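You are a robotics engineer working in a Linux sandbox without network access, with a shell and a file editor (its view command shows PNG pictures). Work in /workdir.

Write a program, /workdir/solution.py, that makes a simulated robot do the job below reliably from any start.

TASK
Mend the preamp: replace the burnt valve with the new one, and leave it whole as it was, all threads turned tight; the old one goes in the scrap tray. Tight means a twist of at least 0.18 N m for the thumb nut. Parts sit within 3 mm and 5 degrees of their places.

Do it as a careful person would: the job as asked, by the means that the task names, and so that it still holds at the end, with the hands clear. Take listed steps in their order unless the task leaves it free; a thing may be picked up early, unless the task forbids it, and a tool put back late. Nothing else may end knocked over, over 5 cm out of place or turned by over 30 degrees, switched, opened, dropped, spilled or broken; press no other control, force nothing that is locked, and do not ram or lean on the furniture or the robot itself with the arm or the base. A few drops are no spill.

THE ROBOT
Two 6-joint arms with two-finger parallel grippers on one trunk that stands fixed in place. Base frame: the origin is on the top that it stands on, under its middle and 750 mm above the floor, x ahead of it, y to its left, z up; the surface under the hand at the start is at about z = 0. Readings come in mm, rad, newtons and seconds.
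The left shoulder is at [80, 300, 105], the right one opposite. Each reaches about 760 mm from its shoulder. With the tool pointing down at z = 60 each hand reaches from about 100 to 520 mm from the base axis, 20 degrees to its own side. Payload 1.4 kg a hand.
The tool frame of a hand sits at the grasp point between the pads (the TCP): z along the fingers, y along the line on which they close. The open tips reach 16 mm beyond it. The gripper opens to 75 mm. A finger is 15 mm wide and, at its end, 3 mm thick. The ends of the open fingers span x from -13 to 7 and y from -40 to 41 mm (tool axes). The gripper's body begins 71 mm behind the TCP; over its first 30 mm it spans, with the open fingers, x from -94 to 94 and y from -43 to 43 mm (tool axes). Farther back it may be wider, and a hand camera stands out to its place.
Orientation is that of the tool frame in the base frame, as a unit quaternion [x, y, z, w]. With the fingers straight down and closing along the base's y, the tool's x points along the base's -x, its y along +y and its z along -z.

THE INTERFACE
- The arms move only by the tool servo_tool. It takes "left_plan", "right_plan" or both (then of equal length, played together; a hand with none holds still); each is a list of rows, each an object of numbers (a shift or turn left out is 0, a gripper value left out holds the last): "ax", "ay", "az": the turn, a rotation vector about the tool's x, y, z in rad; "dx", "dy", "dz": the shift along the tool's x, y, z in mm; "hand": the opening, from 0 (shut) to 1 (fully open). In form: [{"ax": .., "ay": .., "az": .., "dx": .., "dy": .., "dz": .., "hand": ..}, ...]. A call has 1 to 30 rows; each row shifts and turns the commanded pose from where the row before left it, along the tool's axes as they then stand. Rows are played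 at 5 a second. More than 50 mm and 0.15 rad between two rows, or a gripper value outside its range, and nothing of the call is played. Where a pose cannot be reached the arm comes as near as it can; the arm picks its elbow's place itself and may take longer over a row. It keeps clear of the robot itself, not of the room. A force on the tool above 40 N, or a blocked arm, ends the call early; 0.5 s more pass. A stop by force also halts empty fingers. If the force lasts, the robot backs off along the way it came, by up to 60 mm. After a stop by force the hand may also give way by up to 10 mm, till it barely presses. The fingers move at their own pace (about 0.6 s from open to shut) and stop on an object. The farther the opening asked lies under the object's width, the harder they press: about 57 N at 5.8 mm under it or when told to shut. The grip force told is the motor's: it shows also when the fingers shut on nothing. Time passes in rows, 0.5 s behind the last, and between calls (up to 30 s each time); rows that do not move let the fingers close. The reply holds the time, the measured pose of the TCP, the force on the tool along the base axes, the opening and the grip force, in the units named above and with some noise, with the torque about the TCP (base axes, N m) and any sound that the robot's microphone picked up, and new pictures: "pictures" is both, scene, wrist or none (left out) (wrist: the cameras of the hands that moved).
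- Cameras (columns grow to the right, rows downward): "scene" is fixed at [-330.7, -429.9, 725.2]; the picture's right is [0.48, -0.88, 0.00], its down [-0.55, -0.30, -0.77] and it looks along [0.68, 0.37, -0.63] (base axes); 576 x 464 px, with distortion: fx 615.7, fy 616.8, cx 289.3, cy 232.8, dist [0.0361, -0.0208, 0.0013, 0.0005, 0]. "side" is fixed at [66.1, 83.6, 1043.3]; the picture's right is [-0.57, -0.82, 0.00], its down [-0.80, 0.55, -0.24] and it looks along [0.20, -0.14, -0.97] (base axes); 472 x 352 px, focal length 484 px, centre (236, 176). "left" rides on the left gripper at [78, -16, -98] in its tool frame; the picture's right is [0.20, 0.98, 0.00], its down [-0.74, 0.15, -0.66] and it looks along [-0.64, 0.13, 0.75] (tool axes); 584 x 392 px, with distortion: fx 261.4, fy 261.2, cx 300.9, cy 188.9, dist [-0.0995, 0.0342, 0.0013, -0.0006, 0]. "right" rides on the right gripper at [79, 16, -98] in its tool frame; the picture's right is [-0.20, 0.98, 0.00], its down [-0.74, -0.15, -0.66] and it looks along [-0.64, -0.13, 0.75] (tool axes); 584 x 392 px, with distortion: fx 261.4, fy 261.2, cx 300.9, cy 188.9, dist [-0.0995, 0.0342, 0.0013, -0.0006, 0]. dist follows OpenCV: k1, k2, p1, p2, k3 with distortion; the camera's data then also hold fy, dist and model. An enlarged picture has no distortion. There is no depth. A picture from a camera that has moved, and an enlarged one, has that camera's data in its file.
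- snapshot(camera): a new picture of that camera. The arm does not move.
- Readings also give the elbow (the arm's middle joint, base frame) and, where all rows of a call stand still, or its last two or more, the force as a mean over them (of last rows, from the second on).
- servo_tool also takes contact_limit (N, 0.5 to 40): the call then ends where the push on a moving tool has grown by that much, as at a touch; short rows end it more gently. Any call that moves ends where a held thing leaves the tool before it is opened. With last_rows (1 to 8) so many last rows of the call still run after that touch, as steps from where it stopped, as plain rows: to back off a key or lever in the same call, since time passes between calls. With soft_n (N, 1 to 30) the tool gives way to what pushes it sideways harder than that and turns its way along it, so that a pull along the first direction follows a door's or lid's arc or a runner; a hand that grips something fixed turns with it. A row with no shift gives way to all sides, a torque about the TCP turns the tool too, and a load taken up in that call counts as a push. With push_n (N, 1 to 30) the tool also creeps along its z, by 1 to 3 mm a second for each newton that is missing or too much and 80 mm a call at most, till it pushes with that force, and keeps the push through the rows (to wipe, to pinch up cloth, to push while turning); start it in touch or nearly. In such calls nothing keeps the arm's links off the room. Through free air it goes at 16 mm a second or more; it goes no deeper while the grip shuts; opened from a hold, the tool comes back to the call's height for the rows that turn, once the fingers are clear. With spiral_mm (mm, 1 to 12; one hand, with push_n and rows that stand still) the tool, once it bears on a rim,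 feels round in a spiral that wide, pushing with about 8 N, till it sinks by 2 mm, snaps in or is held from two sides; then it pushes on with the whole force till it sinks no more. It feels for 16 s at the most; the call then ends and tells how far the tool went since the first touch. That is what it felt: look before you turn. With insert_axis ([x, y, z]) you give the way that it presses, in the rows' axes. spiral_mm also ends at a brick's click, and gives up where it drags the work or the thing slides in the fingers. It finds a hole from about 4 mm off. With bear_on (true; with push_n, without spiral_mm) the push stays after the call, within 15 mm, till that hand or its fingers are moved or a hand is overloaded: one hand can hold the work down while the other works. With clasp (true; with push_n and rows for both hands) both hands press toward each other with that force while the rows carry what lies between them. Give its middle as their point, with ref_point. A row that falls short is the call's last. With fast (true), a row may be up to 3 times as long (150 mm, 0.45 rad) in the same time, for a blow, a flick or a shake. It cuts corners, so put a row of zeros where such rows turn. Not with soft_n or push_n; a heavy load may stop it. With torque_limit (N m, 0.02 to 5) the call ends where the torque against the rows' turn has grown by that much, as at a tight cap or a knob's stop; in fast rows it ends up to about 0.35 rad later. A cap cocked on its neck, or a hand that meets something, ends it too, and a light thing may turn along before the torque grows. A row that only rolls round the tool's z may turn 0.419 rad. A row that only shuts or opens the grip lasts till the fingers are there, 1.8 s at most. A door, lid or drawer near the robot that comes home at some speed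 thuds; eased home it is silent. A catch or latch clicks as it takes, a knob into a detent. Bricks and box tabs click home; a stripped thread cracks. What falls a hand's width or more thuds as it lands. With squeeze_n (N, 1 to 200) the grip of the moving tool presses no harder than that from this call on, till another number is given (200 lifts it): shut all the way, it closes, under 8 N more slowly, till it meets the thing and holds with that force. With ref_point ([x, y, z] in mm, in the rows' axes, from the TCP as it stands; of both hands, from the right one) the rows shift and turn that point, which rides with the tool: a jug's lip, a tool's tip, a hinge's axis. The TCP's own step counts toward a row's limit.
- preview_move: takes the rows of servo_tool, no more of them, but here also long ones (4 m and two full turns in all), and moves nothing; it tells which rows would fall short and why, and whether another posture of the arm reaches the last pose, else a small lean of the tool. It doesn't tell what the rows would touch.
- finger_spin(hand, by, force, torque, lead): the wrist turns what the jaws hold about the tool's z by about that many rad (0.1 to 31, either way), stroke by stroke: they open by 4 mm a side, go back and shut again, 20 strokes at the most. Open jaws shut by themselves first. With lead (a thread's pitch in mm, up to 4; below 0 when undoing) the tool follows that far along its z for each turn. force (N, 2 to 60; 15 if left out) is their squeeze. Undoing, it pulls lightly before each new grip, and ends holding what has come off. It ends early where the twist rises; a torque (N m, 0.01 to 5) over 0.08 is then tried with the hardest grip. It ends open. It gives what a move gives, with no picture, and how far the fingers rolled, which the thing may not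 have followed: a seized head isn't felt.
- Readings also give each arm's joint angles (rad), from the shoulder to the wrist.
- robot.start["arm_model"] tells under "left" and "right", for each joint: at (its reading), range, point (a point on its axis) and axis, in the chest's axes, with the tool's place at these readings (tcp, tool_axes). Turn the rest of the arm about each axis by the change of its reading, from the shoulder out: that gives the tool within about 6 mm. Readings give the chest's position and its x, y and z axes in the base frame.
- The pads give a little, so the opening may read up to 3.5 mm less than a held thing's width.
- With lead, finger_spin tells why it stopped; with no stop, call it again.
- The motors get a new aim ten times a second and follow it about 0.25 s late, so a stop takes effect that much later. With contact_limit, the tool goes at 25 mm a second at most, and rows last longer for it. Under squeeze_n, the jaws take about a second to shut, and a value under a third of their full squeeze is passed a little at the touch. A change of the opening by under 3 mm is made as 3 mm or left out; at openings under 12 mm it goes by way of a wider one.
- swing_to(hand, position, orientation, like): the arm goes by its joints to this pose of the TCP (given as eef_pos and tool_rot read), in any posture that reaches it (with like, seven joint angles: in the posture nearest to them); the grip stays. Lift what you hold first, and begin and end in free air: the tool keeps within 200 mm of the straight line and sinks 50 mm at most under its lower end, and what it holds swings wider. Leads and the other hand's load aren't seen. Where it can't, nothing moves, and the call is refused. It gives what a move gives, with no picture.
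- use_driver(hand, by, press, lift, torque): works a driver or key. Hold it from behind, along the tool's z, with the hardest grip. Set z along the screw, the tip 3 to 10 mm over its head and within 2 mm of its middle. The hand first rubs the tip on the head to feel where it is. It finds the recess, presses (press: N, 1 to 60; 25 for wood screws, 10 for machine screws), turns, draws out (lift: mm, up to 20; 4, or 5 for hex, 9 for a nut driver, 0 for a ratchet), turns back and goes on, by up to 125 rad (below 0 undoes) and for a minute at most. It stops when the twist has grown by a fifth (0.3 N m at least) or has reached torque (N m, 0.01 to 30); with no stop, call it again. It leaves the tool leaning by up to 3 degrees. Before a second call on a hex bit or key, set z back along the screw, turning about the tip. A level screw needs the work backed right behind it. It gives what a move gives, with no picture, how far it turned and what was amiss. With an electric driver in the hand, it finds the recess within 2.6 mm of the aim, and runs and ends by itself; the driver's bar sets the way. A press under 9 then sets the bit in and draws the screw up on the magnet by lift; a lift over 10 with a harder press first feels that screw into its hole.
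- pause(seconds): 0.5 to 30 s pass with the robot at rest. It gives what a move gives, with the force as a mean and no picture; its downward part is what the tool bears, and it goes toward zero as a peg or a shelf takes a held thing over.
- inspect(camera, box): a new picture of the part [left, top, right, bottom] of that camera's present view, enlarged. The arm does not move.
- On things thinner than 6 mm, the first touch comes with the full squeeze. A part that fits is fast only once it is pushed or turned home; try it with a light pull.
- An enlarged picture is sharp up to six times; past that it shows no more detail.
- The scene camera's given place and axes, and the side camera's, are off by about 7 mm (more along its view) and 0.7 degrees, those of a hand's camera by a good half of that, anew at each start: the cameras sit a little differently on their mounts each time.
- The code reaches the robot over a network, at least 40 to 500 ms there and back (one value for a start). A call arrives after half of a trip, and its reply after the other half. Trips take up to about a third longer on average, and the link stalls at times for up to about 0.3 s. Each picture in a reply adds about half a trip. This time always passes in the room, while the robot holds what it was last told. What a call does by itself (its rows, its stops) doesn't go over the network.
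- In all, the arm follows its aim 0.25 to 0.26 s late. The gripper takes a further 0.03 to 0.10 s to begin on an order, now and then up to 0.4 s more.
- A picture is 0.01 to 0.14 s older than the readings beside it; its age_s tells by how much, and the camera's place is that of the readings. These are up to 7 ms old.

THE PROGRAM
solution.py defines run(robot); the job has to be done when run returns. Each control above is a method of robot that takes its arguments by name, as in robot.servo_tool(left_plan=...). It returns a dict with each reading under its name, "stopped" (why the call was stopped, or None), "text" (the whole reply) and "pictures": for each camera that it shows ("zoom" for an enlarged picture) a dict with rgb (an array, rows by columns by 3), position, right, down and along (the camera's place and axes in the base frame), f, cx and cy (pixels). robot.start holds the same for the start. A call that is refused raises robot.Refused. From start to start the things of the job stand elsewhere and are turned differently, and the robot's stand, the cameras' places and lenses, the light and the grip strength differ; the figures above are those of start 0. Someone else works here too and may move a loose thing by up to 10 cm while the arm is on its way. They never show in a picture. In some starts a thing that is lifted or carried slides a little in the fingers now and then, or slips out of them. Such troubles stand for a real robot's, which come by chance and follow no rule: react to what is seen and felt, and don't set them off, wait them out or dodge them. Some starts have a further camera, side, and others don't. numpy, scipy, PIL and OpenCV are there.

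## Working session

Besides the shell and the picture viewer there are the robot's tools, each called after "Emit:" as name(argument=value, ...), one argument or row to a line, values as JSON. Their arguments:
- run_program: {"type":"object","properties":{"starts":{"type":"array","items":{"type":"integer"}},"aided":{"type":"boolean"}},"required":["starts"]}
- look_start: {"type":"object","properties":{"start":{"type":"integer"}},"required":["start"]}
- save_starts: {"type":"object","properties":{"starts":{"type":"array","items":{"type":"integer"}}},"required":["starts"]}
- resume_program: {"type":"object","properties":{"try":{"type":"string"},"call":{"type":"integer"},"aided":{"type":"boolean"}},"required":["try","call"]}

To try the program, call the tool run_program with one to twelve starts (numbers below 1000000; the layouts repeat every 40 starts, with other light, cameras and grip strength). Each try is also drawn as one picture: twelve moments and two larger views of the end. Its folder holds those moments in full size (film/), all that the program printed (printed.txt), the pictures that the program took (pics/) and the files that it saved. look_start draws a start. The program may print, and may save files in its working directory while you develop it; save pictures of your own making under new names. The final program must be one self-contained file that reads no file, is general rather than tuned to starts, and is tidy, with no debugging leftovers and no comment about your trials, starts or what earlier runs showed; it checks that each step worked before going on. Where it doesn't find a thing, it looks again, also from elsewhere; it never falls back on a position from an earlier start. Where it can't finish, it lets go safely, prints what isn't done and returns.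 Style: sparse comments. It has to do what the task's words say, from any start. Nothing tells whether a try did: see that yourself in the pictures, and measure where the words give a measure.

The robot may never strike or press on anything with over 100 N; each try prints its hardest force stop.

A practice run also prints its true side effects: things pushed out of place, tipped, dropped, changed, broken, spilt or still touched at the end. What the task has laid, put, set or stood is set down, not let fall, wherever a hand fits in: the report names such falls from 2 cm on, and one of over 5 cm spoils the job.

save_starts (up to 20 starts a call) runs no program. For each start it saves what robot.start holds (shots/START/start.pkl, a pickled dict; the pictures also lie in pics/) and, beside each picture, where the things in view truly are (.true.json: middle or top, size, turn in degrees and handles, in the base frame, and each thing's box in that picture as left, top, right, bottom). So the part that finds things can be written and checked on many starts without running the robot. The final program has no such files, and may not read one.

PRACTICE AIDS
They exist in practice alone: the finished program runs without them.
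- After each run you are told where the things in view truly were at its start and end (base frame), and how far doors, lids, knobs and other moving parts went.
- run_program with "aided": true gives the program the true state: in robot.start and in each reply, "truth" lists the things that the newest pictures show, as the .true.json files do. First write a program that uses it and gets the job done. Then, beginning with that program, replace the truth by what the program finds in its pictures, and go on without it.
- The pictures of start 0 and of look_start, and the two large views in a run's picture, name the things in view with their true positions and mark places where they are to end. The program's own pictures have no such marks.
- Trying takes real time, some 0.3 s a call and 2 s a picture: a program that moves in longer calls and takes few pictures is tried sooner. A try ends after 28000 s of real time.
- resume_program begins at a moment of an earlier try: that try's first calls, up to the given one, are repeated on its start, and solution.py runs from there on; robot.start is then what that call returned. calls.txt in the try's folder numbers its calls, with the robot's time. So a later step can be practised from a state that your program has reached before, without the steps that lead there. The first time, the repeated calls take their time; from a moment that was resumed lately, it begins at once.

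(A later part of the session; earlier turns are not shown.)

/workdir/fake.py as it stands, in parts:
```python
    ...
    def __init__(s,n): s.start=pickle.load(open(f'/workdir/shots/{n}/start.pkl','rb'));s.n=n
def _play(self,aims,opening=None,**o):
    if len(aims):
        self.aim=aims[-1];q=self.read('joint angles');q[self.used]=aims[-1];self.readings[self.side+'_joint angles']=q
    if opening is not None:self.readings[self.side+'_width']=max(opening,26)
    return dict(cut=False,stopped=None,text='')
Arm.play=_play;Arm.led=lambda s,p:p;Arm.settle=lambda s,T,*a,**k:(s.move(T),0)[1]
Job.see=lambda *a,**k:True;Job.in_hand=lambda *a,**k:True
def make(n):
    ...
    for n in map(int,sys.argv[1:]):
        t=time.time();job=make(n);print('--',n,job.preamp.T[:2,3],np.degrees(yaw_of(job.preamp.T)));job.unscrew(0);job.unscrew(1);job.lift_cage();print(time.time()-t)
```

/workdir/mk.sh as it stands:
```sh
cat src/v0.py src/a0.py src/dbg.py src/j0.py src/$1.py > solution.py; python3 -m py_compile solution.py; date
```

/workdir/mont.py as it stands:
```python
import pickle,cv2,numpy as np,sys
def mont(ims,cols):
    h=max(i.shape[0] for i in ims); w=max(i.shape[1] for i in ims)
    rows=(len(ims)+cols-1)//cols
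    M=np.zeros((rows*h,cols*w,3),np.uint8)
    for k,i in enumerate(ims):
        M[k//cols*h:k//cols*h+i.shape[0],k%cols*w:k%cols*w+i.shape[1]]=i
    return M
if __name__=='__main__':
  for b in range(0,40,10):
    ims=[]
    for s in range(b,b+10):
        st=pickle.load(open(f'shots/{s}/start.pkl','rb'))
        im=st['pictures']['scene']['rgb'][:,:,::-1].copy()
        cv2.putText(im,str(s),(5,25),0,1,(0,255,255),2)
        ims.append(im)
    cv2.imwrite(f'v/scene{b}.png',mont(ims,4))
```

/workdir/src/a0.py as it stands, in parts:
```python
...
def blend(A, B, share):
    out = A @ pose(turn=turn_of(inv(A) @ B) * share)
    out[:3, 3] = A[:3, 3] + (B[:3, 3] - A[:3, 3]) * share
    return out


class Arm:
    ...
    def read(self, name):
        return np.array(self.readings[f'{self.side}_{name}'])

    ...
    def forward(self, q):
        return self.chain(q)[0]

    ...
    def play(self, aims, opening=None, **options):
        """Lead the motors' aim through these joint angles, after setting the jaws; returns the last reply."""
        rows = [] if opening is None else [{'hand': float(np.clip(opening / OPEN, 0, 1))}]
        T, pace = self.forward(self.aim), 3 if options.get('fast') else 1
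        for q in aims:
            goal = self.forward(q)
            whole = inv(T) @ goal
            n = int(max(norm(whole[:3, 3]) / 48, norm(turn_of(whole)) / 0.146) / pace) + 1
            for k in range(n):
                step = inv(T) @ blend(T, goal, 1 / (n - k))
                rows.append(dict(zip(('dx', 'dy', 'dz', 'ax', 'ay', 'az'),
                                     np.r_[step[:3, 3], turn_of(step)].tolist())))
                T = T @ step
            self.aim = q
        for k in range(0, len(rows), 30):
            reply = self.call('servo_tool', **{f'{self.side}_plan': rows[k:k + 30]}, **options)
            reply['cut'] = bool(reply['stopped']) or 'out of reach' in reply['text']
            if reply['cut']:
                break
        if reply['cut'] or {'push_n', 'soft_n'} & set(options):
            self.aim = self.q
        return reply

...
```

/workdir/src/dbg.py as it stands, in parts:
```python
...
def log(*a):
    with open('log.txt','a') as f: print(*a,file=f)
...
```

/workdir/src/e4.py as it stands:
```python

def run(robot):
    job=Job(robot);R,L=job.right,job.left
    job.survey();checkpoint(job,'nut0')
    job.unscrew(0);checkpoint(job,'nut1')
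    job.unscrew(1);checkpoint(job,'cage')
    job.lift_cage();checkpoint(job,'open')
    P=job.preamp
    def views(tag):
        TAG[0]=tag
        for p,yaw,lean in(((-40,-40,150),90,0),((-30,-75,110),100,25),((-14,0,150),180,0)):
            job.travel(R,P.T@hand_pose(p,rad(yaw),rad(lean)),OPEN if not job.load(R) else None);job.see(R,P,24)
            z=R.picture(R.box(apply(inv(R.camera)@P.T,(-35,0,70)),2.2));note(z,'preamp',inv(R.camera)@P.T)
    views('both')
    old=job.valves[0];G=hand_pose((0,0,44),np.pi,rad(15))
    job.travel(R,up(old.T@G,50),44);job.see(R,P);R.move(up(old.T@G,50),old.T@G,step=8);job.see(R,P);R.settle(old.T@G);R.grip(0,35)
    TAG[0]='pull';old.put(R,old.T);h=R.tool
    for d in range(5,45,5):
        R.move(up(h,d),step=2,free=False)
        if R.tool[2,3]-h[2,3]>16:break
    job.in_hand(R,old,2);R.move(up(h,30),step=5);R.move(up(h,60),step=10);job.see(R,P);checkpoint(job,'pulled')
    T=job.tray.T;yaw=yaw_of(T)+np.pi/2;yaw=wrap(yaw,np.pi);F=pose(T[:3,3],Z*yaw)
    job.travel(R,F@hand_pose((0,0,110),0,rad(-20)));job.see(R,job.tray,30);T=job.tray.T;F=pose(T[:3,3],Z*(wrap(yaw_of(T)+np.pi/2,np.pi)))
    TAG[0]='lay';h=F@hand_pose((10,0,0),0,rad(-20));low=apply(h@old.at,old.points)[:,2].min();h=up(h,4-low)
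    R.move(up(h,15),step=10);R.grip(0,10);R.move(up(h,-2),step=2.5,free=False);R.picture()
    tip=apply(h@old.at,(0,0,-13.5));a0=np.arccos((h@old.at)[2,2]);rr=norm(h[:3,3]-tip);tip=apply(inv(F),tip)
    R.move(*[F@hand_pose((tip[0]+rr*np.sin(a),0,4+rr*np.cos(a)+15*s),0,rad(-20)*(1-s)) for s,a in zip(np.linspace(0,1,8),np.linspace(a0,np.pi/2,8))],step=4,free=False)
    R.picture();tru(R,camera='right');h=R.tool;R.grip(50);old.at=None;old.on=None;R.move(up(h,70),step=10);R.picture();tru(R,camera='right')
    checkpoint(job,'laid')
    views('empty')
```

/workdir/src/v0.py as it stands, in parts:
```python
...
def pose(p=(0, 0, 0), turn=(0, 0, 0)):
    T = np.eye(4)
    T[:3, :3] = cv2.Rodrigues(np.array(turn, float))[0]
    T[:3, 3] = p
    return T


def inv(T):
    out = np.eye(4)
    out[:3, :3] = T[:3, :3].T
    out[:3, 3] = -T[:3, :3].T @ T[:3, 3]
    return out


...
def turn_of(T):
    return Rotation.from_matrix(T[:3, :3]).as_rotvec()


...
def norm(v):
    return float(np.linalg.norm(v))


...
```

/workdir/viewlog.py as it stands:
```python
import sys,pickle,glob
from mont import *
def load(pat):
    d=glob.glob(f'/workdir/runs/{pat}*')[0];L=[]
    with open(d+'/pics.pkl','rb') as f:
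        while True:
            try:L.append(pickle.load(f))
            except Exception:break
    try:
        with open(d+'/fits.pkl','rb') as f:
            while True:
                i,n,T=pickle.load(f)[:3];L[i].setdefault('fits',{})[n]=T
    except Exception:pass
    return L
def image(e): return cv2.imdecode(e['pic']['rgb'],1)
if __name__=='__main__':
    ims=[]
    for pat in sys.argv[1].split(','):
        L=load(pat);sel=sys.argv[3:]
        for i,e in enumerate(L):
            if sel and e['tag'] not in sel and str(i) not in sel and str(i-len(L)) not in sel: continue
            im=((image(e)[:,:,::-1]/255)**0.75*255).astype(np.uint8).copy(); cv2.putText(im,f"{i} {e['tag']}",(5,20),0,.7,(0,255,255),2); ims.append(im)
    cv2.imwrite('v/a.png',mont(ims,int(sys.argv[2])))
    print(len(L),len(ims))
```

```bash
cd /workdir && python3 - <<'EOF'
s=open('src/a0.py').read()
old=s[s.index("            for k in range(n):\n                step = inv(T)"):s.index("            self.aim = q\n")]
new='''            for after in [blend(T, goal, k / n) for k in range(1, n)] + [goal]:
                step, T = inv(T) @ after, after
                rows.append(dict(zip(('dx', 'dy', 'dz', 'ax', 'ay', 'az'),
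                                     np.r_[step[:3, 3], turn_of(step)].tolist())))
'''
open('src/a0.py','w').write(s.replace(old,new))
s=open('fake.py').read()
a=s.index("def _play");b=s.index("Job.see=")
s=s[:a]+'''CMD={};ROWS=[0]
def _call(self,name,**o):
    T=CMD.setdefault(id(self),self.forward(self.q));q=self.q;off=self.offset;self.offset=0*off
    rows=o.get(self.side+'_plan',[]);assert name!='servo_tool' or 0<len(rows)<=30;ROWS[0]+=len(rows)+3
    for r in rows:
        g=lambda ks:np.array([r.get(k,0) for k in ks]);d,a=g(('dx','dy','dz')),g(('ax','ay','az'));p=3 if o.get('fast') else 1
        assert norm(d)<=50*p and norm(a)<=.15*p,(d,a)
        T=T@pose(d,a)
        if 'hand' in r:self.readings[self.side+'_width']=max(r['hand']*75,26)
    if rows:q=self.aim.copy()
    self.offset=off;CMD[id(self)]=T;qq=self.read('joint angles');qq[self.used]=q;self.readings[self.side+'_joint angles']=qq
    return dict(stopped=None,text='')
Arm.call=_call;Arm.led=lambda s,p:p
'''+s[b:]
s=s.replace("print(time.time()-t)","print(time.time()-t,ROWS[0]/5)")
open('fake.py','w').write(s)
EOF
cat >> src/dbg.py <<'EOF'
def guarded(f):
    def run(robot):
        try: f(robot)
        except Exception as e:
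            import traceback;log(traceback.format_exc());print('EXC',repr(e)[:150])
    return run
EOF
sed -i 's/^def run(robot):/@guarded\ndef run(robot):/' src/e4.py; sh mk.sh e4; python3 fake.py 8 | tail -1
for s in 8 22; do grep -vE "^  [0-9]" runs/010_start$s/log.txt | cut -c1-170; done;  grep -E "^  (1[0-9]|4[4-9]|5[01]) " runs/010_start22/log.txt | cut -c1-200
```

```text
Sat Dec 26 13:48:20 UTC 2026
5.276703357696533 79.6
camera 0.925 [ 78.31  16.12 -96.4 ]
camera 0.925 [ 77.37 -14.13 -95.58]
seek preamp right 2 ['0.94/293', '0.33/108', '0.35/110', '0.94/292', '0.31/106', '0.34/102'] [ 280.94 -149.77   -0.  ] -86.44588225027597
seek tray right 3 ['0.88/120', '0.88/120', '0.88/119', '0.83/113', '0.61/66', '0.46/51'] [ 314.99 -367.2    -0.  ] 91.94185318627338
seek holder left 4 ['0.97/94', '0.97/94', '0.97/95', '0.96/93', '0.97/94', '0.41/40'] [311.68 223.77  -0.  ] -97.28368531596072
CHECK nut0 call 7
range [-59.82 140.18] 0.7
travel right [ 282.24 -170.73  158.  ] height 158 gap 21
see preamp right 5 0.94 229 [ 282.68 -151.08   -0.  ] -86.62 tool in it [ 19.6    1.66 156.62] off [-0.   -0.07  0.   -2.09 -1.34 -0.  ]
see preamp right 6 0.95 154 [ 281.98 -151.74    0.  ] -86.55 tool in it [ 20.71  -1.5  133.98] off [-0.   -0.1  -0.02 -1.92 -1.24 -0.  ]
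stroke 0 19.6 rise 0.7 [ 19.93   1.27 133.34]
stroke 1 20.1 rise 0.8 [ 19.33   0.29 133.95]
stroke 2 20.7 rise 1.7 [ 19.65   0.82 135.46]
stroke 3 21.2 rise 0.7 [ 21.03   1.92 136.9 ]
see preamp right 7 0.96 154 [ 281.86 -152.15    0.  ] -86.45 tool in it [ 20.07   0.53 134.91] off [-0.   -0.11 -0.04 -1.99 -1.19 -0.  ]
stroke 4 21.8 rise 1.1 [ 19.49   1.33 136.76]
stroke 5 22.3 rise 1.1 [ 19.68   0.74 136.66]
stroke 6 22.9 rise 0.5 [ 19.37   0.59 137.27]
stroke 7 23.4 rise 1.3 [ 20.08   1.47 138.6 ]
see preamp right 8 0.98 161 [ 282.03 -151.73    0.  ] -86.61 tool in it [ 20.01   0.42 137.52] off [-0.   -0.1  -0.03 -1.98 -1.34 -0.  ]
stroke 8 24.0 rise 1.0 [ 19.54   1.21 138.3 ]
stroke 9 24.6 rise 0.9 [ 19.42   0.51 139.42]
stroke 10 25.1 rise 4.1 [ 19.63   1.51 143.41]
in hand nut 9 0.69 27 [ 0.83 -0.38 17.76] axis [-0.59  0.02]
spot nut [195.  45.] 68.63705747095966 gap 36.8163869460127
travel right [195.66  45.63  31.76] height 152 gap 16
camera 0.975 [  81.45   16.96 -102.95]
camera 0.93125 [  81.86  -21.13 -100.97]
seek preamp right 2 ['0.93/343', '0.93/343', '0.32/110', '0.27/100', '0.30/97', '0.22/64'] [ 258.34 -147.99    0.  ] -76.71439019224931
seek tray right 3 ['0.88/120', '0.88/120', '0.90/122', '0.60/76', '0.43/58', '0.51/70'] [ 278.46 -378.83    0.  ] 92.46616165380378
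seek holder left 4 ['0.85/82', '0.84/81', '0.81/79', '0.86/83', '0.51/49', '0.18/17'] [295.1  215.76  -0.  ] -65.24274163044448
CHECK nut0 call 7
range [-57.07 142.93] 0.7
travel right [ 263.16 -168.43  158.  ] height 158 gap 20
see preamp right 5 0.90 214 [ 261.93 -147.72    0.  ] -76.96 tool in it [ 21.47  -0.14 156.45] off [ 0.    0.13  0.1   0.24 -0.16  0.  ]
see preamp right 6 0.90 143 [ 261.55 -147.27    0.  ] -76.97 tool in it [ 22.    -0.53 131.85] off [ 0.    0.17  0.15  0.21 -0.1   0.  ]
stroke 0 19.6 rise 2.6 [ 22.92  -1.31 135.26]
stroke 1 20.1 rise 1.1 [ 22.32  -0.62 135.73]
stroke 2 20.7 rise 0.5 [ 22.6   -0.79 136.02]
stroke 3 21.2 rise 0.5 [ 22.16  -1.41 135.84]
see preamp right 7 0.91 143 [ 261.54 -147.39    0.  ] -76.93 tool in it [ 20.56   0.7  135.22] off [ 0.    0.18  0.16  0.06 -0.16  0.  ]
stroke 4 21.8 rise 1.1 [ 22.08  -0.12 137.43]
stroke 5 22.3 rise 1.0 [ 22.17  -0.92 137.43]
stroke 6 22.9 rise 1.4 [ 21.54  -0.86 138.37]
stroke 7 23.4 rise 0.8 [ 22.99  -0.06 138.94]
see preamp right 8 0.89 144 [ 261.64 -147.26    0.  ] -76.87 tool in it [ 21.68   0.48 137.98] off [ 0.    0.13  0.1   0.11 -0.04  0.  ]
stroke 8 24.0 rise 1.2 [ 22.17  -0.91 139.27]
stroke 9 24.6 rise 1.2 [ 22.22  -1.05 139.34]
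stroke 10 25.1 rise 4.8 [ 21.69  -0.31 143.92]
in hand nut 9 0.67 26 [ 1.37 -0.36 17.24] axis [-0.43 -0.21]
spot nut [195.  60.] 39.44261843147875 gap 40.09738185064507
travel right [196.28  60.6   31.24] height 161 gap 15
  10 right=4 t 19.0 rt 38 [ 266.  -168.6  132.3] F [1.5 0.4 0. ] T [-0.01  0.01 -0.01] w 44.0 0.0 lag [-0.2 -0.4  0.3 -0.4 -0.3 -0. ]  
  12 right=1 t 20.6 rt 42 [ 265.  -167.4  132.1] F [-0.9 -0.1 -0.9] T [-0.02 -0.01 -0.02] w 44.0 0.1 lag [ 0.2 -0.2 -0.8 -0.2 -0.2  0.1]  
  13 right=26 fast=False t 26.8 rt 64 [ 265.4 -169.9  135.3] F [ -0.9  -2.6 -10. ] T [ 0.26 -0.31  0.01] w 25.3 51.8 lag [-0.1 -0.5 -1.5  0.7 -0.1 -1. ]  
  14 right=1 t 27.8 rt 69 [ 266.1 -169.7  134.5] F [0.1 0.4 2.7] T [-0.08  0.01 -0.03] w 25.3 52.0 lag [-0.1 -0.7  0.9 -1.  -0.6 -0.8]  
  15 right=13 fast=True t 31.4 rt 75 [ 265.1 -168.2  134. ] F [1.8 0.5 1.1] T [-0.04  0.    0.04] w 44.4 0.0 lag [-0.3 -0.4  0.5  0.2 -0.4  0.2]  
  16 right=14 fast=True t 35.2 rt 86 [ 266.  -169.2  135.7] F [-0.4 -2.  -5.8] T [ 0.31 -0.35 -0.03] w 25.8 51.9 lag [ 0.1 -0.7 -1.2  0.8 -0.6 -1. ]  
  17 right=1 t 36.2 rt 91 [ 265.6 -168.8  135.3] F [2.4 2.1 2.7] T [-0.22  0.28 -0.06] w 25.8 52.6 lag [ 0.1 -0.4  0.7 -0.6 -0.6 -1.1]  
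  18 right=13 fast=True t 39.8 rt 97 [ 266.3 -167.5  135. ] F [1.3 0.7 0.5] T [-0.02 -0.02  0.06] w 43.8 0.0 lag [-0.4 -0.8  1.   0.1 -0.4  0.4]  
  19 right=14 fast=True t 43.6 rt 111 [ 265.9 -169.5  136. ] F [-1.  -1.9 -6. ] T [ 0.26 -0.4  -0.02] w 25.3 52.0 lag [ 0.2 -0.5 -1.5  1.  -0.5 -1.1]  
  44 right=14 fast=True t 105.6 rt 261 [ 265.7 -169.1  139.3] F [-0.6 -2.2 -5.6] T [ 0.4  -0.29 -0.04] w 25.8 51.3 lag [ 0.3 -0.5 -1.4  0.8 -0.1 -0.3]  
  45 right=1 t 106.6 rt 265 [ 266.  -168.7  139.4] F [0.9 1.5 2.7] T [-0.1   0.11 -0.03] w 25.8 52.5 lag [ 0.5 -0.6  0.9 -0.8  0.5  0.1]  
  46 right=13 fast=True t 110.4 rt 270 [ 267.3 -168.9  138.6] F [2.  1.6 0.6] T [-0.01 -0.01  0.03] w 43.7 0.0 lag [-0.2 -0.6  0.6  0.5  0.   0.6]  
  47 right=14 fast=True t 114.2 rt 282 [ 266.3 -168.5  143.9] F [-0.6 -0.8 -1.8] T [-0.01 -0.02 -0.04] w 25.8 52.1 lag [ 0.4 -0.3 -0.6  0.2  0.1  0.2]  
  48 right=3 t 115.6 rt 286 [ 267.  -167.2  150.8] F [-0.2 -0.2 -0.9] T [ 0.01  0.01 -0.04] w 25.8 52.1 lag [ 0.5 -0.5 -0.5  0.5  0.6  0.7]  
  49 right=3 t 117.0 rt 289 [ 267.  -167.2  160.5] F [ 0.1 -1.1 -1.3] T [ 0.04 -0.02  0.01] w 25.8 52.4 lag [ 0.5  0.6 -0.7  0.6  0.6  0.7]  
  51 right=20 t 122.3 rt 300 [204.1  37.6 162.8] F [ 0.5  1.2 -0.3] T [-0.03  0.01  0.04] w 25.8 51.4 lag [  1.6   7.9  19.9 -22.6   0.5  11.9]  ['right hand out of reach, approached as far as the arm
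```

Emit:
run_program(
  starts=[8,2,22],
  aided=true,
)

```text
start 8: the program ran to its end; ended at 321 s after 170 calls; force stops 0; side effects: none; picture: runs/011_start8/film.png
truly, at the start (base frame, mm): preamp middle [275.0, -154.0, 64.0], turned -88.0 degrees; valve cage middle [274.0, -114.0, 75.0], turned -88.0 degrees; valve middle [273.0, -88.0, 73.0], turned -88.0 degrees; valve middle [301.0, 227.0, 42.0], turned -95.0 degrees; thumb nut middle [272.0, -53.0, 121.0], turned -88.0 degrees; thumb nut middle [276.0, -175.0, 121.0], turned -88.0 degrees; burnt valve middle [274.0, -140.0, 73.0], turned -88.0 degrees; scrap tray inside top [300.0, -368.0, 4.0], turned -90.0 degrees; green plug middle [452.0, 309.0, 7.0], turned -90.0 degrees; red lead middle [334.0, 329.0, 4.0]; green plug middle [452.0, 349.0, 7.0], turned -90.0 degrees; valve holder middle [301.0, 227.0, 10.0], turned -95.0 degrees; blue lead middle [334.0, 389.0, 4.0]; scrap tray middle [300.0, -368.0, 15.0], turned -90.0 degrees; red plug middle [242.0, 309.0, 7.0], turned -90.0 degrees; red plug middle [242.0, 349.0, 7.0], turned -90.0 degrees
truly, at the end (base frame, mm): preamp middle [275.0, -154.0, 64.0], turned -88.0 degrees; valve cage middle [99.0, -154.0, 39.0], turned -177.0 degrees; valve middle [273.0, -88.0, 73.0], turned -88.0 degrees; valve middle [301.0, 227.0, 42.0], turned -95.0 degrees; thumb nut middle [108.0, -100.0, 8.0], turned -109.0 degrees; thumb nut middle [186.0, 42.0, 8.0], turned -126.0 degrees; burnt valve middle [315.0, -358.0, 19.0], turned 83.0 degrees; valve holder middle [301.0, 227.0, 10.0], turned -95.0 degrees; red plug middle [242.0, 309.0, 7.0], turned -90.0 degrees; red plug middle [242.0, 349.0, 7.0], turned -90.0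 degrees; blue plug middle [242.0, 369.0, 7.0], turned -90.0 degrees; red lead middle [334.0, 329.0, 4.0]; blue plug middle [242.0, 409.0, 7.0], turned -90.0 degrees; blue lead middle [334.0, 389.0, 4.0]; scrap tray middle [300.0, -368.0, 15.0], turned -90.0 degrees; yellow plug middle [242.0, 429.0, 7.0], turned -90.0 degrees

start 2: the program ran to its end; ended at 427 s after 193 calls; force stops 0; side effects: none; picture: runs/011_start2/film.png
truly, at the start (base frame, mm): preamp middle [300.0, -144.0, 64.0], turned -96.0 degrees; valve cage middle [304.0, -104.0, 75.0], turned -96.0 degrees; valve middle [307.0, -78.0, 73.0], turned -96.0 degrees; valve middle [272.0, 177.0, 42.0], turned -106.0 degrees; thumb nut middle [311.0, -43.0, 121.0], turned -96.0 degrees; thumb nut middle [297.0, -164.0, 121.0], turned -96.0 degrees; burnt valve middle [301.0, -130.0, 73.0], turned -96.0 degrees; scrap tray inside top [307.0, -373.0, 4.0], turned -93.0 degrees; green plug middle [452.0, 309.0, 7.0], turned -90.0 degrees; red lead middle [334.0, 329.0, 4.0]; green plug middle [452.0, 349.0, 7.0], turned -90.0 degrees; blue lead middle [334.0, 389.0, 4.0]; scrap tray middle [307.0, -373.0, 15.0], turned -93.0 degrees; red plug middle [242.0, 309.0, 7.0], turned -90.0 degrees; green lead middle [545.0, 329.0, 4.0]; red plug middle [242.0, 349.0, 7.0], turned -90.0 degrees
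truly, at the end (base frame, mm): preamp middle [300.0, -143.0, 64.0], turned -96.0 degrees; valve cage middle [93.0, -153.0, 39.0], turned -41.0 degrees; valve middle [307.0, -78.0, 73.0], turned -96.0 degrees; valve middle [272.0, 177.0, 42.0], turned -106.0 degrees; thumb nut middle [138.0, -91.0, 8.0], turned 169.0 degrees; thumb nut middle [204.0, 79.0, 8.0], turned 114.0 degrees; burnt valve middle [321.0, -372.0, 19.0], turned 70.0 degrees; scrap tray inside top [307.0, -373.0, 4.0], turned -93.0 degrees; valve holder middle [272.0, 177.0, 10.0], turned -106.0 degrees; red plug middle [242.0, 309.0, 7.0], turned -90.0 degrees; red plug middle [242.0, 349.0, 7.0], turned -90.0 degrees; blue plug middle [242.0, 369.0, 7.0], turned -90.0 degrees; red lead middle [334.0, 329.0, 4.0]; blue plug middle [242.0, 409.0, 7.0], turned -90.0 degrees; blue lead middle [334.0, 389.0, 4.0]; yellow plug middle [242.0, 429.0, 7.0], turned -90.0 degrees

start 22: the program ran to its end; ended at 367 s after 173 calls; force stops 0; side effects: none; picture: runs/011_start22/film.png
truly, at the start (base frame, mm): preamp middle [261.0, -148.0, 64.0], turned -76.0 degrees; valve cage middle [251.0, -109.0, 75.0], turned -76.0 degrees; valve middle [245.0, -84.0, 73.0], turned -76.0 degrees; valve middle [277.0, 214.0, 42.0], turned -64.0 degrees; thumb nut middle [236.0, -50.0, 121.0], turned -76.0 degrees; thumb nut middle [266.0, -169.0, 121.0], turned -76.0 degrees; burnt valve middle [258.0, -135.0, 73.0], turned -76.0 degrees; scrap tray inside top [283.0, -373.0, 4.0], turned -87.0 degrees; green plug middle [452.0, 309.0, 7.0], turned -90.0 degrees; red lead middle [334.0, 329.0, 4.0]; green plug middle [452.0, 349.0, 7.0], turned -90.0 degrees; blue lead middle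 [334.0, 389.0, 4.0]; valve holder middle [277.0, 214.0, 10.0], turned -64.0 degrees; scrap tray middle [283.0, -373.0, 15.0], turned -87.0 degrees; red plug middle [242.0, 309.0, 7.0], turned -90.0 degrees; red plug middle [242.0, 349.0, 7.0], turned -90.0 degrees
truly, at the end (base frame, mm): preamp middle [261.0, -148.0, 64.0], turned -76.0 degrees; valve cage middle [93.0, -107.0, 39.0], turned -97.0 degrees; valve middle [245.0, -84.0, 73.0], turned -76.0 degrees; valve middle [277.0, 214.0, 42.0], turned -64.0 degrees; thumb nut middle [184.0, 48.0, 13.0], turned -154.0 degrees; thumb nut middle [204.0, 37.0, 8.0], turned -129.0 degrees; burnt valve middle [300.0, -373.0, 19.0], turned 78.0 degrees; scrap tray inside top [283.0, -373.0, 4.0], turned -87.0 degrees; valve holder middle [277.0, 214.0, 10.0], turned -64.0 degrees; red plug middle [242.0, 309.0, 7.0], turned -90.0 degrees; red plug middle [242.0, 349.0, 7.0], turned -90.0 degrees; blue plug middle [242.0, 369.0, 7.0], turned -90.0 degrees; red lead middle [334.0, 329.0, 4.0]; blue plug middle [242.0, 409.0, 7.0], turned -90.0 degrees; blue lead middle [334.0, 389.0, 4.0]; yellow plug middle [242.0, 429.0, 7.0], turned -90.0 degrees
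```

```bash
cd /workdir; grep -vE "^  [0-9]|^stroke|^see preamp|^seek|^camera" runs/011_start8/log.txt | cut -c1-150 | tail -n +3; echo; grep -E "^(spot|see nut|in hand|range|see cage)" runs/011_start22/log.txt runs/011_start2/log.txt -h| cut -c1-150; grep -h -A22 "CHECK open" runs/011_start2/log.txt | tail -0; grep -hE "\[.[a-z]|stopped|left the" runs/011*/log.txt | grep -E "^  [0-9]" | sed -E 's/ F .*lag \[[^]]*\]//' | cut -c1-260;  python3 viewlog.py 011_start8 3 both empty
```

```text
travel right [ 282.49 -170.37  158.  ] height 158 gap 21
in hand nut 9 0.77 30 [ 0.87 -0.33 18.06] axis [-1.05  0.31]
spot nut [195.  45.] 68.64307699304446 gap 36.33428862921855
travel right [195.62  45.69  32.06] height 152 gap 14
see nut right 10 0.00 0 [192.78  44.62  93.16] 68.77 tool in it [ 1.19 -0.31 40.7 ] off [-0.   -0.12 -0.05 -1.94 -1.27  0.  ]
CHECK nut1 call 56
range [-40.94 159.06] 0.7
travel right [276.15 -50.87 158.  ] height 154 gap 15
in hand nut 15 0.57 23 [-0.9  -0.26 19.04] axis [-0.44 -0.68]
spot nut [ 120. -105.] 72.91878331872707 gap 35.559742442128105
travel right [ 119.98 -105.93   33.04] height 143 gap 12
see nut right 16 0.83 54 [ 119.33 -107.24    0.67] 72.94 tool in it [ 1.27 -1.21 42.58] off [-0.    0.06  0.1  -1.87 -1.32  0.  ]
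CHECK cage call 105
choose [ 2.29  4.22  0.69  9.37  0.4  14.61  0.6  19.93]
travel right [ 281.29 -111.05  148.  ] height 143 gap 14
in hand cage 19 0.89 74 [-0.21  0.35 44.9 ] axis [-11.79  -0.08]
in hand cage 21 0.95 79 [-0.22  0.33 44.84] axis [-11.79  -0.01]
spot cage [ 105. -165.] -168.42184735177682 gap 16.03602782039196
travel right [ 105.29 -165.28   58.84] height 189 gap 16
see cage right 23 0.84 67 [ 107.96 -150.84   -0.  ] -175.18 tool in it [ -3.09   1.37 111.87] off [-0.    0.11  0.37 -2.46 -1.12  0.02]
CHECK open call 123
travel right [ 241.33 -111.96  150.  ] height 112 gap 19
travel right [ 208.91 -125.51  110.  ] height 110 gap 36
travel right [ 282.03 -133.49  150.  ] height 149 gap 17
travel right [ 283.41 -137.33  145.  ] height 145 gap 33
in hand valve 32 0.77 27 [-2.56  0.92 39.18] axis [-14.65   0.24]
CHECK pulled call 148
travel right [ 315.11 -367.26  110.  ] height 200 gap 19
see tray right 34 0.90 91 [ 310.59 -364.47   -0.  ] 91.40 tool in it [ -2.91  -6.4  107.27] off [-0.   -0.08  0.07 -2.93 -1.8   0.16]
  TRUTH [('preamp', [275.0, -154.0, 64.0], -88.0, 0), ('valve cage', [99.0, -154.0, 39.0], -177.0, 0), ('valve', [273.0, -88.0, 73.0], -88.0, 0), ('va
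  TRUTH [('preamp', [275.0, -154.0, 64.0], -88.0, 0), ('valve cage', [99.0, -154.0, 39.0], -177.0, 0), ('valve', [273.0, -88.0, 73.0], -88.0, 0), ('va
CHECK laid call 161
travel right [ 239.27 -112.29  150.  ] height 160 gap 19
travel right [ 207.79 -124.15  110.  ] height 110 gap 36
travel right [ 282.09 -134.02  150.  ] height 149 gap 17

range [-57.09 142.91] 0.7
in hand nut 9 0.72 28 [ 1.08 -0.4  18.13] axis [-0.33  0.04]
spot nut [195.  60.] 39.442672114338 gap 39.754663106533826
see nut right 10 0.06 4 [198.78  38.44 137.17] 49.48 tool in it [ 6.79  4.5  47.6 ] off [ 0.    0.15  0.14  0.14 -0.21  0.01]
range [-35.2 164.8] 0.7
in hand nut 15 0.76 31 [-1.73 -0.05 19.94] axis [-0.23 -0.87]
spot nut [180.  45.] 40.82454266057217 gap 24.679535313862463
see nut right 16 0.02 1 [181.29  50.55  87.58] 41.00 tool in it [-7.28 -2.94 40.34] off [ 0.    0.29  0.28  0.45 -0.12  0.01]
in hand cage 19 0.99 68 [ 0.49  0.2  46.67] axis [-5.99  0.14]
in hand cage 21 0.96 66 [ 0.45  0.29 46.66] axis [-6.02  0.04]
spot cage [  90. -105.] -98.39768487850071 gap 27.83665630960285
see cage right 23 0.98 91 [  91.58 -104.86    0.  ] -98.13 tool in it [ -0.69   0.77 106.63] off [ 0.    0.49  0.57 -0.39  0.23 -0.02]
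in hand valve 32 0.63 22 [-0.3   0.04 42.62] axis [-15.21  -0.54]
range [-59.98 140.02] 0.7
in hand nut 9 0.62 24 [ 0.37 -0.61 17.98] axis [-0.45  0.68]
spot nut [195.  45.] 98.61129966494936 gap 31.811063197837722
see nut right 10 0.16 10 [199.14  42.84  93.91] 100.22 tool in it [-5.07  2.59 38.51] off [-0.    0.11  0.08  0.49  0.24  0.  ]
range [-44.44 155.56] 0.7
in hand nut 17 0.50 20 [ 1.88 -0.64 20.46] axis [-0.02 -0.44]
spot nut [135. -90.] 70.32216620466896 gap 38.61807479481201
see nut right 18 0.67 43 [135.65 -90.89   2.06] 70.58 tool in it [ 2.19 -0.17 44.34] off [0.   0.36 0.23 0.47 0.6  0.  ]
in hand cage 21 0.95 54 [ 0.3   0.64 45.16] axis [-5.81 -0.37]
in hand cage 23 0.95 54 [ 0.26  0.66 45.13] axis [-5.82 -0.46]
spot cage [  90. -150.] -41.25815890861271 gap 26.35530246516544
see cage right 25 0.62 51 [  89.7  -153.82    0.  ] -41.26 tool in it [  0.75   1.35 107.4 ] off [0.   0.52 0.69 0.56 0.03 0.02]
in hand valve 34 0.69 24 [-2.07  0.98 39.45] axis [-14.91   0.15]
  51 right=14 t 126.8 rt 296 [200.2  36.6 132.3] stopped in row 11 (right hand): the arm was blocked (forearm on the other arm); the commanded pose is now the measured one ['right hand out of reach, approached as far as the arm can: row 10 (row 10: the arm wou
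  52 right=30 t 130.1 rt 305 [199.5  42.8 111.6]  ['right hand out of reach, approached as far as the arm can: row 12 (row 12: the arm would meet the other arm; short by 3.0 mm and 0.0 rad)', 'stops so far: 1']
  53 right=1 t 131.1 rt 307 [199.5  42.8 111.9]  ['stops so far: 1']
  54 right=1 squee=200 t 132.4 rt 309 [199.2  42.9 111.9]  ['heard: thud', 'stops so far: 1']
  55 right=3 t 133.8 rt 311 [197.5  37.4 132.4]  ['stops so far: 1']
  57 right=23 t 137.1 rt 319 [205.8  15.  142.2] stopped in row 9 (right hand): the arm was blocked; the commanded pose is now the measured one ['the right forearm leant on something, up to 18 N', 'stops so far: 2', 'stopped in row 9 (right hand): the arm was 
  59 right=20 t 142.8 rt 328 [306.2 -42.3 130.2]  ['stops so far: 2']
  61 right=1 t 144.6 rt 332 [295.8 -40.9 131. ]  ['stops so far: 2']
  62 right=27 fast=False t 151.1 rt 353 [303.4 -46.5 131.1]  ['stops so far: 2']
  63 right=1 t 152.1 rt 357 [303.5 -45.9 130.4]  ['stops so far: 2']
  64 right=13 fast=True t 155.8 rt 362 [296.6 -41.5 132.7]  ['stops so far: 2']
  65 right=14 fast=True t 159.7 rt 374 [302.9 -46.4 132.7]  ['stops so far: 2']
  66 right=1 t 160.7 rt 378 [302.5 -45.4 132.5]  ['stops so far: 2']
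  67 right=13 fast=True t 164.6 rt 386 [296.  -41.8 133.2]  ['stops so far: 2']
  68 right=14 fast=True t 168.4 rt 403 [303.  -46.2 133.2]  ['stops so far: 2']
  69 right=1 t 169.4 rt 408 [302.7 -45.4 133.2]  ['stops so far: 2']
  70 right=13 fast=True t 173.1 rt 414 [296.3 -41.1 134.3]  ['stops so far: 2']
  71 right=14 fast=True t 177.0 rt 426 [303.5 -46.8 134.4]  ['stops so far: 2']
  72 right=1 t 178.0 rt 430 [303.9 -45.4 134.3]  ['stops so far: 2']
  73 right=13 fast=True t 181.7 rt 437 [295.6 -42.  135.5]  ['stops so far: 2']
  75 right=1 t 183.4 rt 440 [293.2 -41.2 134.5]  ['stops so far: 2']
  76 right=14 fast=True t 187.3 rt 454 [301.3 -45.5 134.2]  ['stops so far: 2']
  77 right=1 t 188.3 rt 457 [301.5 -45.2 134.3]  ['stops so far: 2']
  78 right=13 fast=True t 192.0 rt 464 [294.1 -39.4 135.9]  ['stops so far: 2']
  79 right=14 fast=True t 195.9 rt 473 [302.6 -45.7 136.1]  ['stops so far: 2']
  80 right=1 t 196.9 rt 476 [302.5 -45.8 135.4]  ['stops so far: 2']
  81 right=13 fast=True t 200.6 rt 483 [294.2 -40.7 137.1]  ['stops so far: 2']
  82 right=14 fast=True t 204.5 rt 493 [302.9 -46.6 135.5]  ['stops so far: 2']
  83 right=1 t 205.5 rt 495 [303.  -45.8 135.8]  ['stops so far: 2']
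  84 right=13 fast=True t 209.2 rt 501 [293.8 -40.1 136.9]  ['stops so far: 2']
  85 right=14 fast=True t 213.1 rt 510 [303.2 -47.2 136.7]  ['stops so far: 2']
  86 right=1 t 214.1 rt 515 [303.8 -46.3 135.8]  ['stops so far: 2']
  87 right=13 fast=True t 217.8 rt 520 [293.3 -40.1 137.5]  ['stops so far: 2']
  89 right=1 t 219.5 rt 524 [293.3 -41.6 136.9]  ['stops so far: 2']
  90 right=14 fast=True t 223.4 rt 533 [303.3 -46.7 136.8]  ['stops so far: 2']
  91 right=1 t 224.4 rt 535 [303.3 -46.4 136.3]  ['stops so far: 2']
  92 right=13 fast=True t 228.1 rt 541 [294.1 -40.2 138.4]  ['stops so far: 2']
  93 right=14 fast=True t 231.9 rt 550 [304.6 -47.4 138.1]  ['stops so far: 2']
  94 right=1 t 233.0 rt 553 [304.3 -46.5 138.1]  ['stops so far: 2']
  95 right=13 fast=True t 236.7 rt 559 [293.8 -38.7 138.9]  ['stops so far: 2']
  96 right=14 fast=True t 240.5 rt 570 [303.5 -45.8 141.9]  ['stops so far: 2']
  97 right=1 t 241.6 rt 573 [303.1 -45.4 141.2]  ['stops so far: 2']
  98 right=13 fast=True t 245.3 rt 579 [294.2 -39.8 140. ]  ['stops so far: 2']
  99 right=14 fast=True t 249.2 rt 589 [302.5 -46.4 139.3]  ['stops so far: 2']
  100 right=1 t 250.2 rt 593 [301.5 -45.8 142. ]  ['stops so far: 2']
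  101 right=13 fast=True t 253.9 rt 598 [294.  -39.5 139.2]  ['stops so far: 2']
  103 right=1 t 255.7 rt 601 [294.5 -41.8 139.1]  ['stops so far: 2']
  104 right=14 fast=True t 259.6 rt 612 [301.7 -46.  138.6]  ['stops so far: 2']
  105 right=1 t 260.6 rt 615 [301.2 -44.7 140.7]  ['stops so far: 2']
  106 right=13 fast=True t 264.3 rt 620 [293.9 -40.7 140.5]  ['stops so far: 2']
  107 right=14 fast=True t 268.1 rt 630 [302.5 -46.3 140. ]  ['stops so far: 2']
  108 right=1 t 269.2 rt 634 [302.3 -45.1 140.4]  ['stops so far: 2']
  109 right=13 fast=True t 272.9 rt 641 [292.5 -40.3 141.6]  ['stops so far: 2']
  110 right=14 fast=True t 276.8 rt 652 [303.3 -46.4 141.3]  ['stops so far: 2']
  111 right=1 t 277.8 rt 655 [303.1 -45.9 141.2]  ['stops so far: 2']
  112 right=13 fast=True t 281.4 rt 660 [294.2 -40.2 141.8]  ['stops so far: 2']
  113 right=14 fast=True t 285.3 rt 671 [301.6 -45.9 142.6]  ['stops so far: 2']
  114 right=1 t 286.3 rt 673 [301.7 -45.4 143.6]  ['stops so far: 2']
  115 right=13 fast=True t 290.1 rt 679 [293.5 -41.2 142.1]  ['stops so far: 2']
  117 right=1 t 291.8 rt 682 [309.8 -44.9 143. ]  ['stops so far: 2']
  118 right=14 fast=True t 295.7 rt 691 [309.5 -42.7 144.9]  ['stops so far: 2']
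  119 right=1 t 296.8 rt 694 [311.  -43.5 144.8]  ['stops so far: 2']
  120 right=13 fast=True t 300.4 rt 702 [310.3 -43.6 141.4]  ['stops so far: 2']
  121 right=14 fast=True t 304.3 rt 712 [310.  -43.5 146.1]  ['stops so far: 2']
  122 right=3 t 305.8 rt 716 [309.5 -43.  154.5]  ['stops so far: 2']
  123 right=3 t 307.3 rt 720 [310.5 -44.1 165. ]  ['stops so far: 2']
  125 right=17 t 313.5 rt 736 [136.2 -88.4  34.6]  ['stops so far: 2']
  126 right=9 t 316.1 rt 741 [135.9 -89.   23.3]  ['stops so far: 2']
  127 right=1 t 317.2 rt 742 [135.2 -89.6  23.5]  ['stops so far: 2']
  128 right=1 squee=200 t 318.4 rt 744 [135.2 -89.6  23.5]  ['stops so far: 2']
  129 right=3 t 319.9 rt 745 [136.5 -88.9  46.4]  ['stops so far: 2']
  131 right=12 t 324.3 rt 750 [ 303.8 -102.8  148.2]  ['stops so far: 2']
  133 right=8 t 327.6 rt 754 [ 301.5 -104.3   82.1]  ['stops so far: 2']
  135 right=12 t 331.4 rt 760 [ 300.3 -102.7   81.9]  ['stops so far: 2']
  136 right=1 squee=40 t 333.0 rt 764 [ 300.7 -103.2   81.9]  ['stops so far: 2']
  137 right=7 t 335.3 rt 768 [ 299.7 -103.8   96.1]  ['stops so far: 2']
  140 right=11 t 339.5 rt 782 [ 301.6 -103.6  180. ]  ['stops so far: 2']
  143 right=14 t 346.1 rt 803 [  90.7 -152.7   57.5]  ['stops so far: 2']
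  144 right=8 t 348.6 rt 810 [  90.3 -152.3   47.9]  ['stops so far: 2']
  145 right=1 t 349.6 rt 813 [  89.8 -152.6   47.9]  ['stops so far: 2']
  146 right=1 squee=200 t 350.9 rt 816 [  90.4 -151.6   47.6]  ['stops so far: 2']
  147 right=7 t 353.1 rt 819 [  91.  -152.2  110.3]  ['stops so far: 2']
  149 right=23 t 359.2 rt 831 [261.1 -98.8 150.7]  ['stops so far: 2']
  152 right=7 t 362.9 rt 839 [ 227.4 -104.2  111.9]  ['stops so far: 2']
  155 right=15 t 368.1 rt 852 [ 299.5 -129.1  151.2]  ['stops so far: 2']
  158 right=5 t 371.4 rt 860 [ 299.3 -130.1  146.7]  ['stops so far: 2']
  160 right=8 t 374.4 rt 868 [ 298.2 -130.8   93.4]  ['stops so far: 2']
  162 right=12 t 378.3 rt 874 [ 297.8 -130.5   94.8]  ['stops so far: 2']
  163 right=1 squee=35 t 380.4 rt 879 [ 297.8 -130.5   94.8]  ['heard: pop', 'stops so far: 2']
  164 right=3 t 381.9 rt 883 [ 297.7 -129.9   99.5]  ['stops so far: 2']
  165 right=3 t 383.3 rt 887 [ 298.2 -130.9  103.5]  ['stops so far: 2']
  166 right=4 t 385.0 rt 892 [ 298.3 -129.4  108.8]  ['stops so far: 2']
  167 right=4 t 386.6 rt 896 [ 297.9 -131.1  114.4]  ['stops so far: 2']
  169 right=3 t 388.6 rt 902 [ 297.8 -129.8  124.5]  ['stops so far: 2']
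  170 right=4 t 390.3 rt 907 [ 298.4 -131.5  154.4]  ['stops so far: 2']
  172 right=20 t 396.2 rt 924 [ 304.5 -375.3  110. ]  ['stops so far: 2']
  174 right=5 t 398.7 rt 931 [ 316.9 -371.6   65.7]  ['stops so far: 2']
  175 right=1 squee=10 t 400.2 rt 934 [ 317.  -371.    65.7]  ['stops so far: 2']
  176 right=7 t 402.5 rt 938 [ 317.2 -373.5   51.3]  ['stops so far: 2']
  178 right=16 t 407.1 rt 950 [ 338.5 -375.1   21.1]  ['stops so far: 2']
  181 right=1 squee=200 t 409.3 rt 958 [ 338.  -375.2   21.2]  ['stops so far: 2']
  182 right=7 t 411.6 rt 962 [ 339.7 -374.6   90.9]  ['stops so far: 2']
  185 right=15 t 416.9 rt 972 [261.5 -99.2 150.3]  ['stops so far: 2']
  188 right=7 t 420.4 rt 978 [ 228.  -105.   110.8]  ['stops so far: 2']
  191 right=16 t 425.9 rt 986 [ 299.7 -130.9  150.4]  ['stops so far: 2']
  51 right=20 t 123.7 rt 312 [203.8  38.  163. ]  ['right hand out of reach, approached as far as the arm can: row 14 (row 14: the arm would meet the other arm; short by 6.0 mm and 0.052 rad)']
  55 right=3 t 139.6 rt 352 [199.4  38.2 155.3]  ['right hand out of reach, approached as far as the arm can: row 2 (row 2: joint 4 at its end (1 is at the shoulder); short by 8.0 mm and 0.0 rad)']
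  56 right=1 squee=200 t 140.8 rt 355 [199.9  37.4 155.3]  ['heard: thud']
  102 right=26 t 254.5 rt 632 [180.1  47.9 108.6]  ['right hand out of reach, approached as far as the arm can: row 24 (row 24: the arm would meet the other arm; short by 17.0 mm and 0.0 rad)']
  103 right=30 t 255.5 rt 636 [179.7  48.7 107.4]  ['right hand out of reach, approached as far as the arm can: row 1 (row 1: the arm would meet the other arm; short by 4.0 mm and 0.0 rad)']
  144 right=3 t 325.2 rt 768 [ 256.  -135.8  100.4]  ['heard: pop']
  51 right=15 t 112.7 rt 285 [194.6  47.1 132. ]  ['right hand out of reach, approached as far as the arm can: row 12 (row 12: the arm would meet the other arm; short by 9.0 mm and 0.017 rad)']
  52 right=30 t 116.5 rt 295 [193.5  45.2 111.2]  ['right hand out of reach, approached as far as the arm can: row 16 (row 16: the arm would meet the other arm; short by 3.0 mm and 0.0 rad)']
  54 right=1 squee=200 t 118.3 rt 299 [193.7  44.9 111. ]  ['heard: thud']
  142 right=3 t 286.9 rt 703 [ 282.2 -137.6   99.8]  ['heard: pop']
44 14
```

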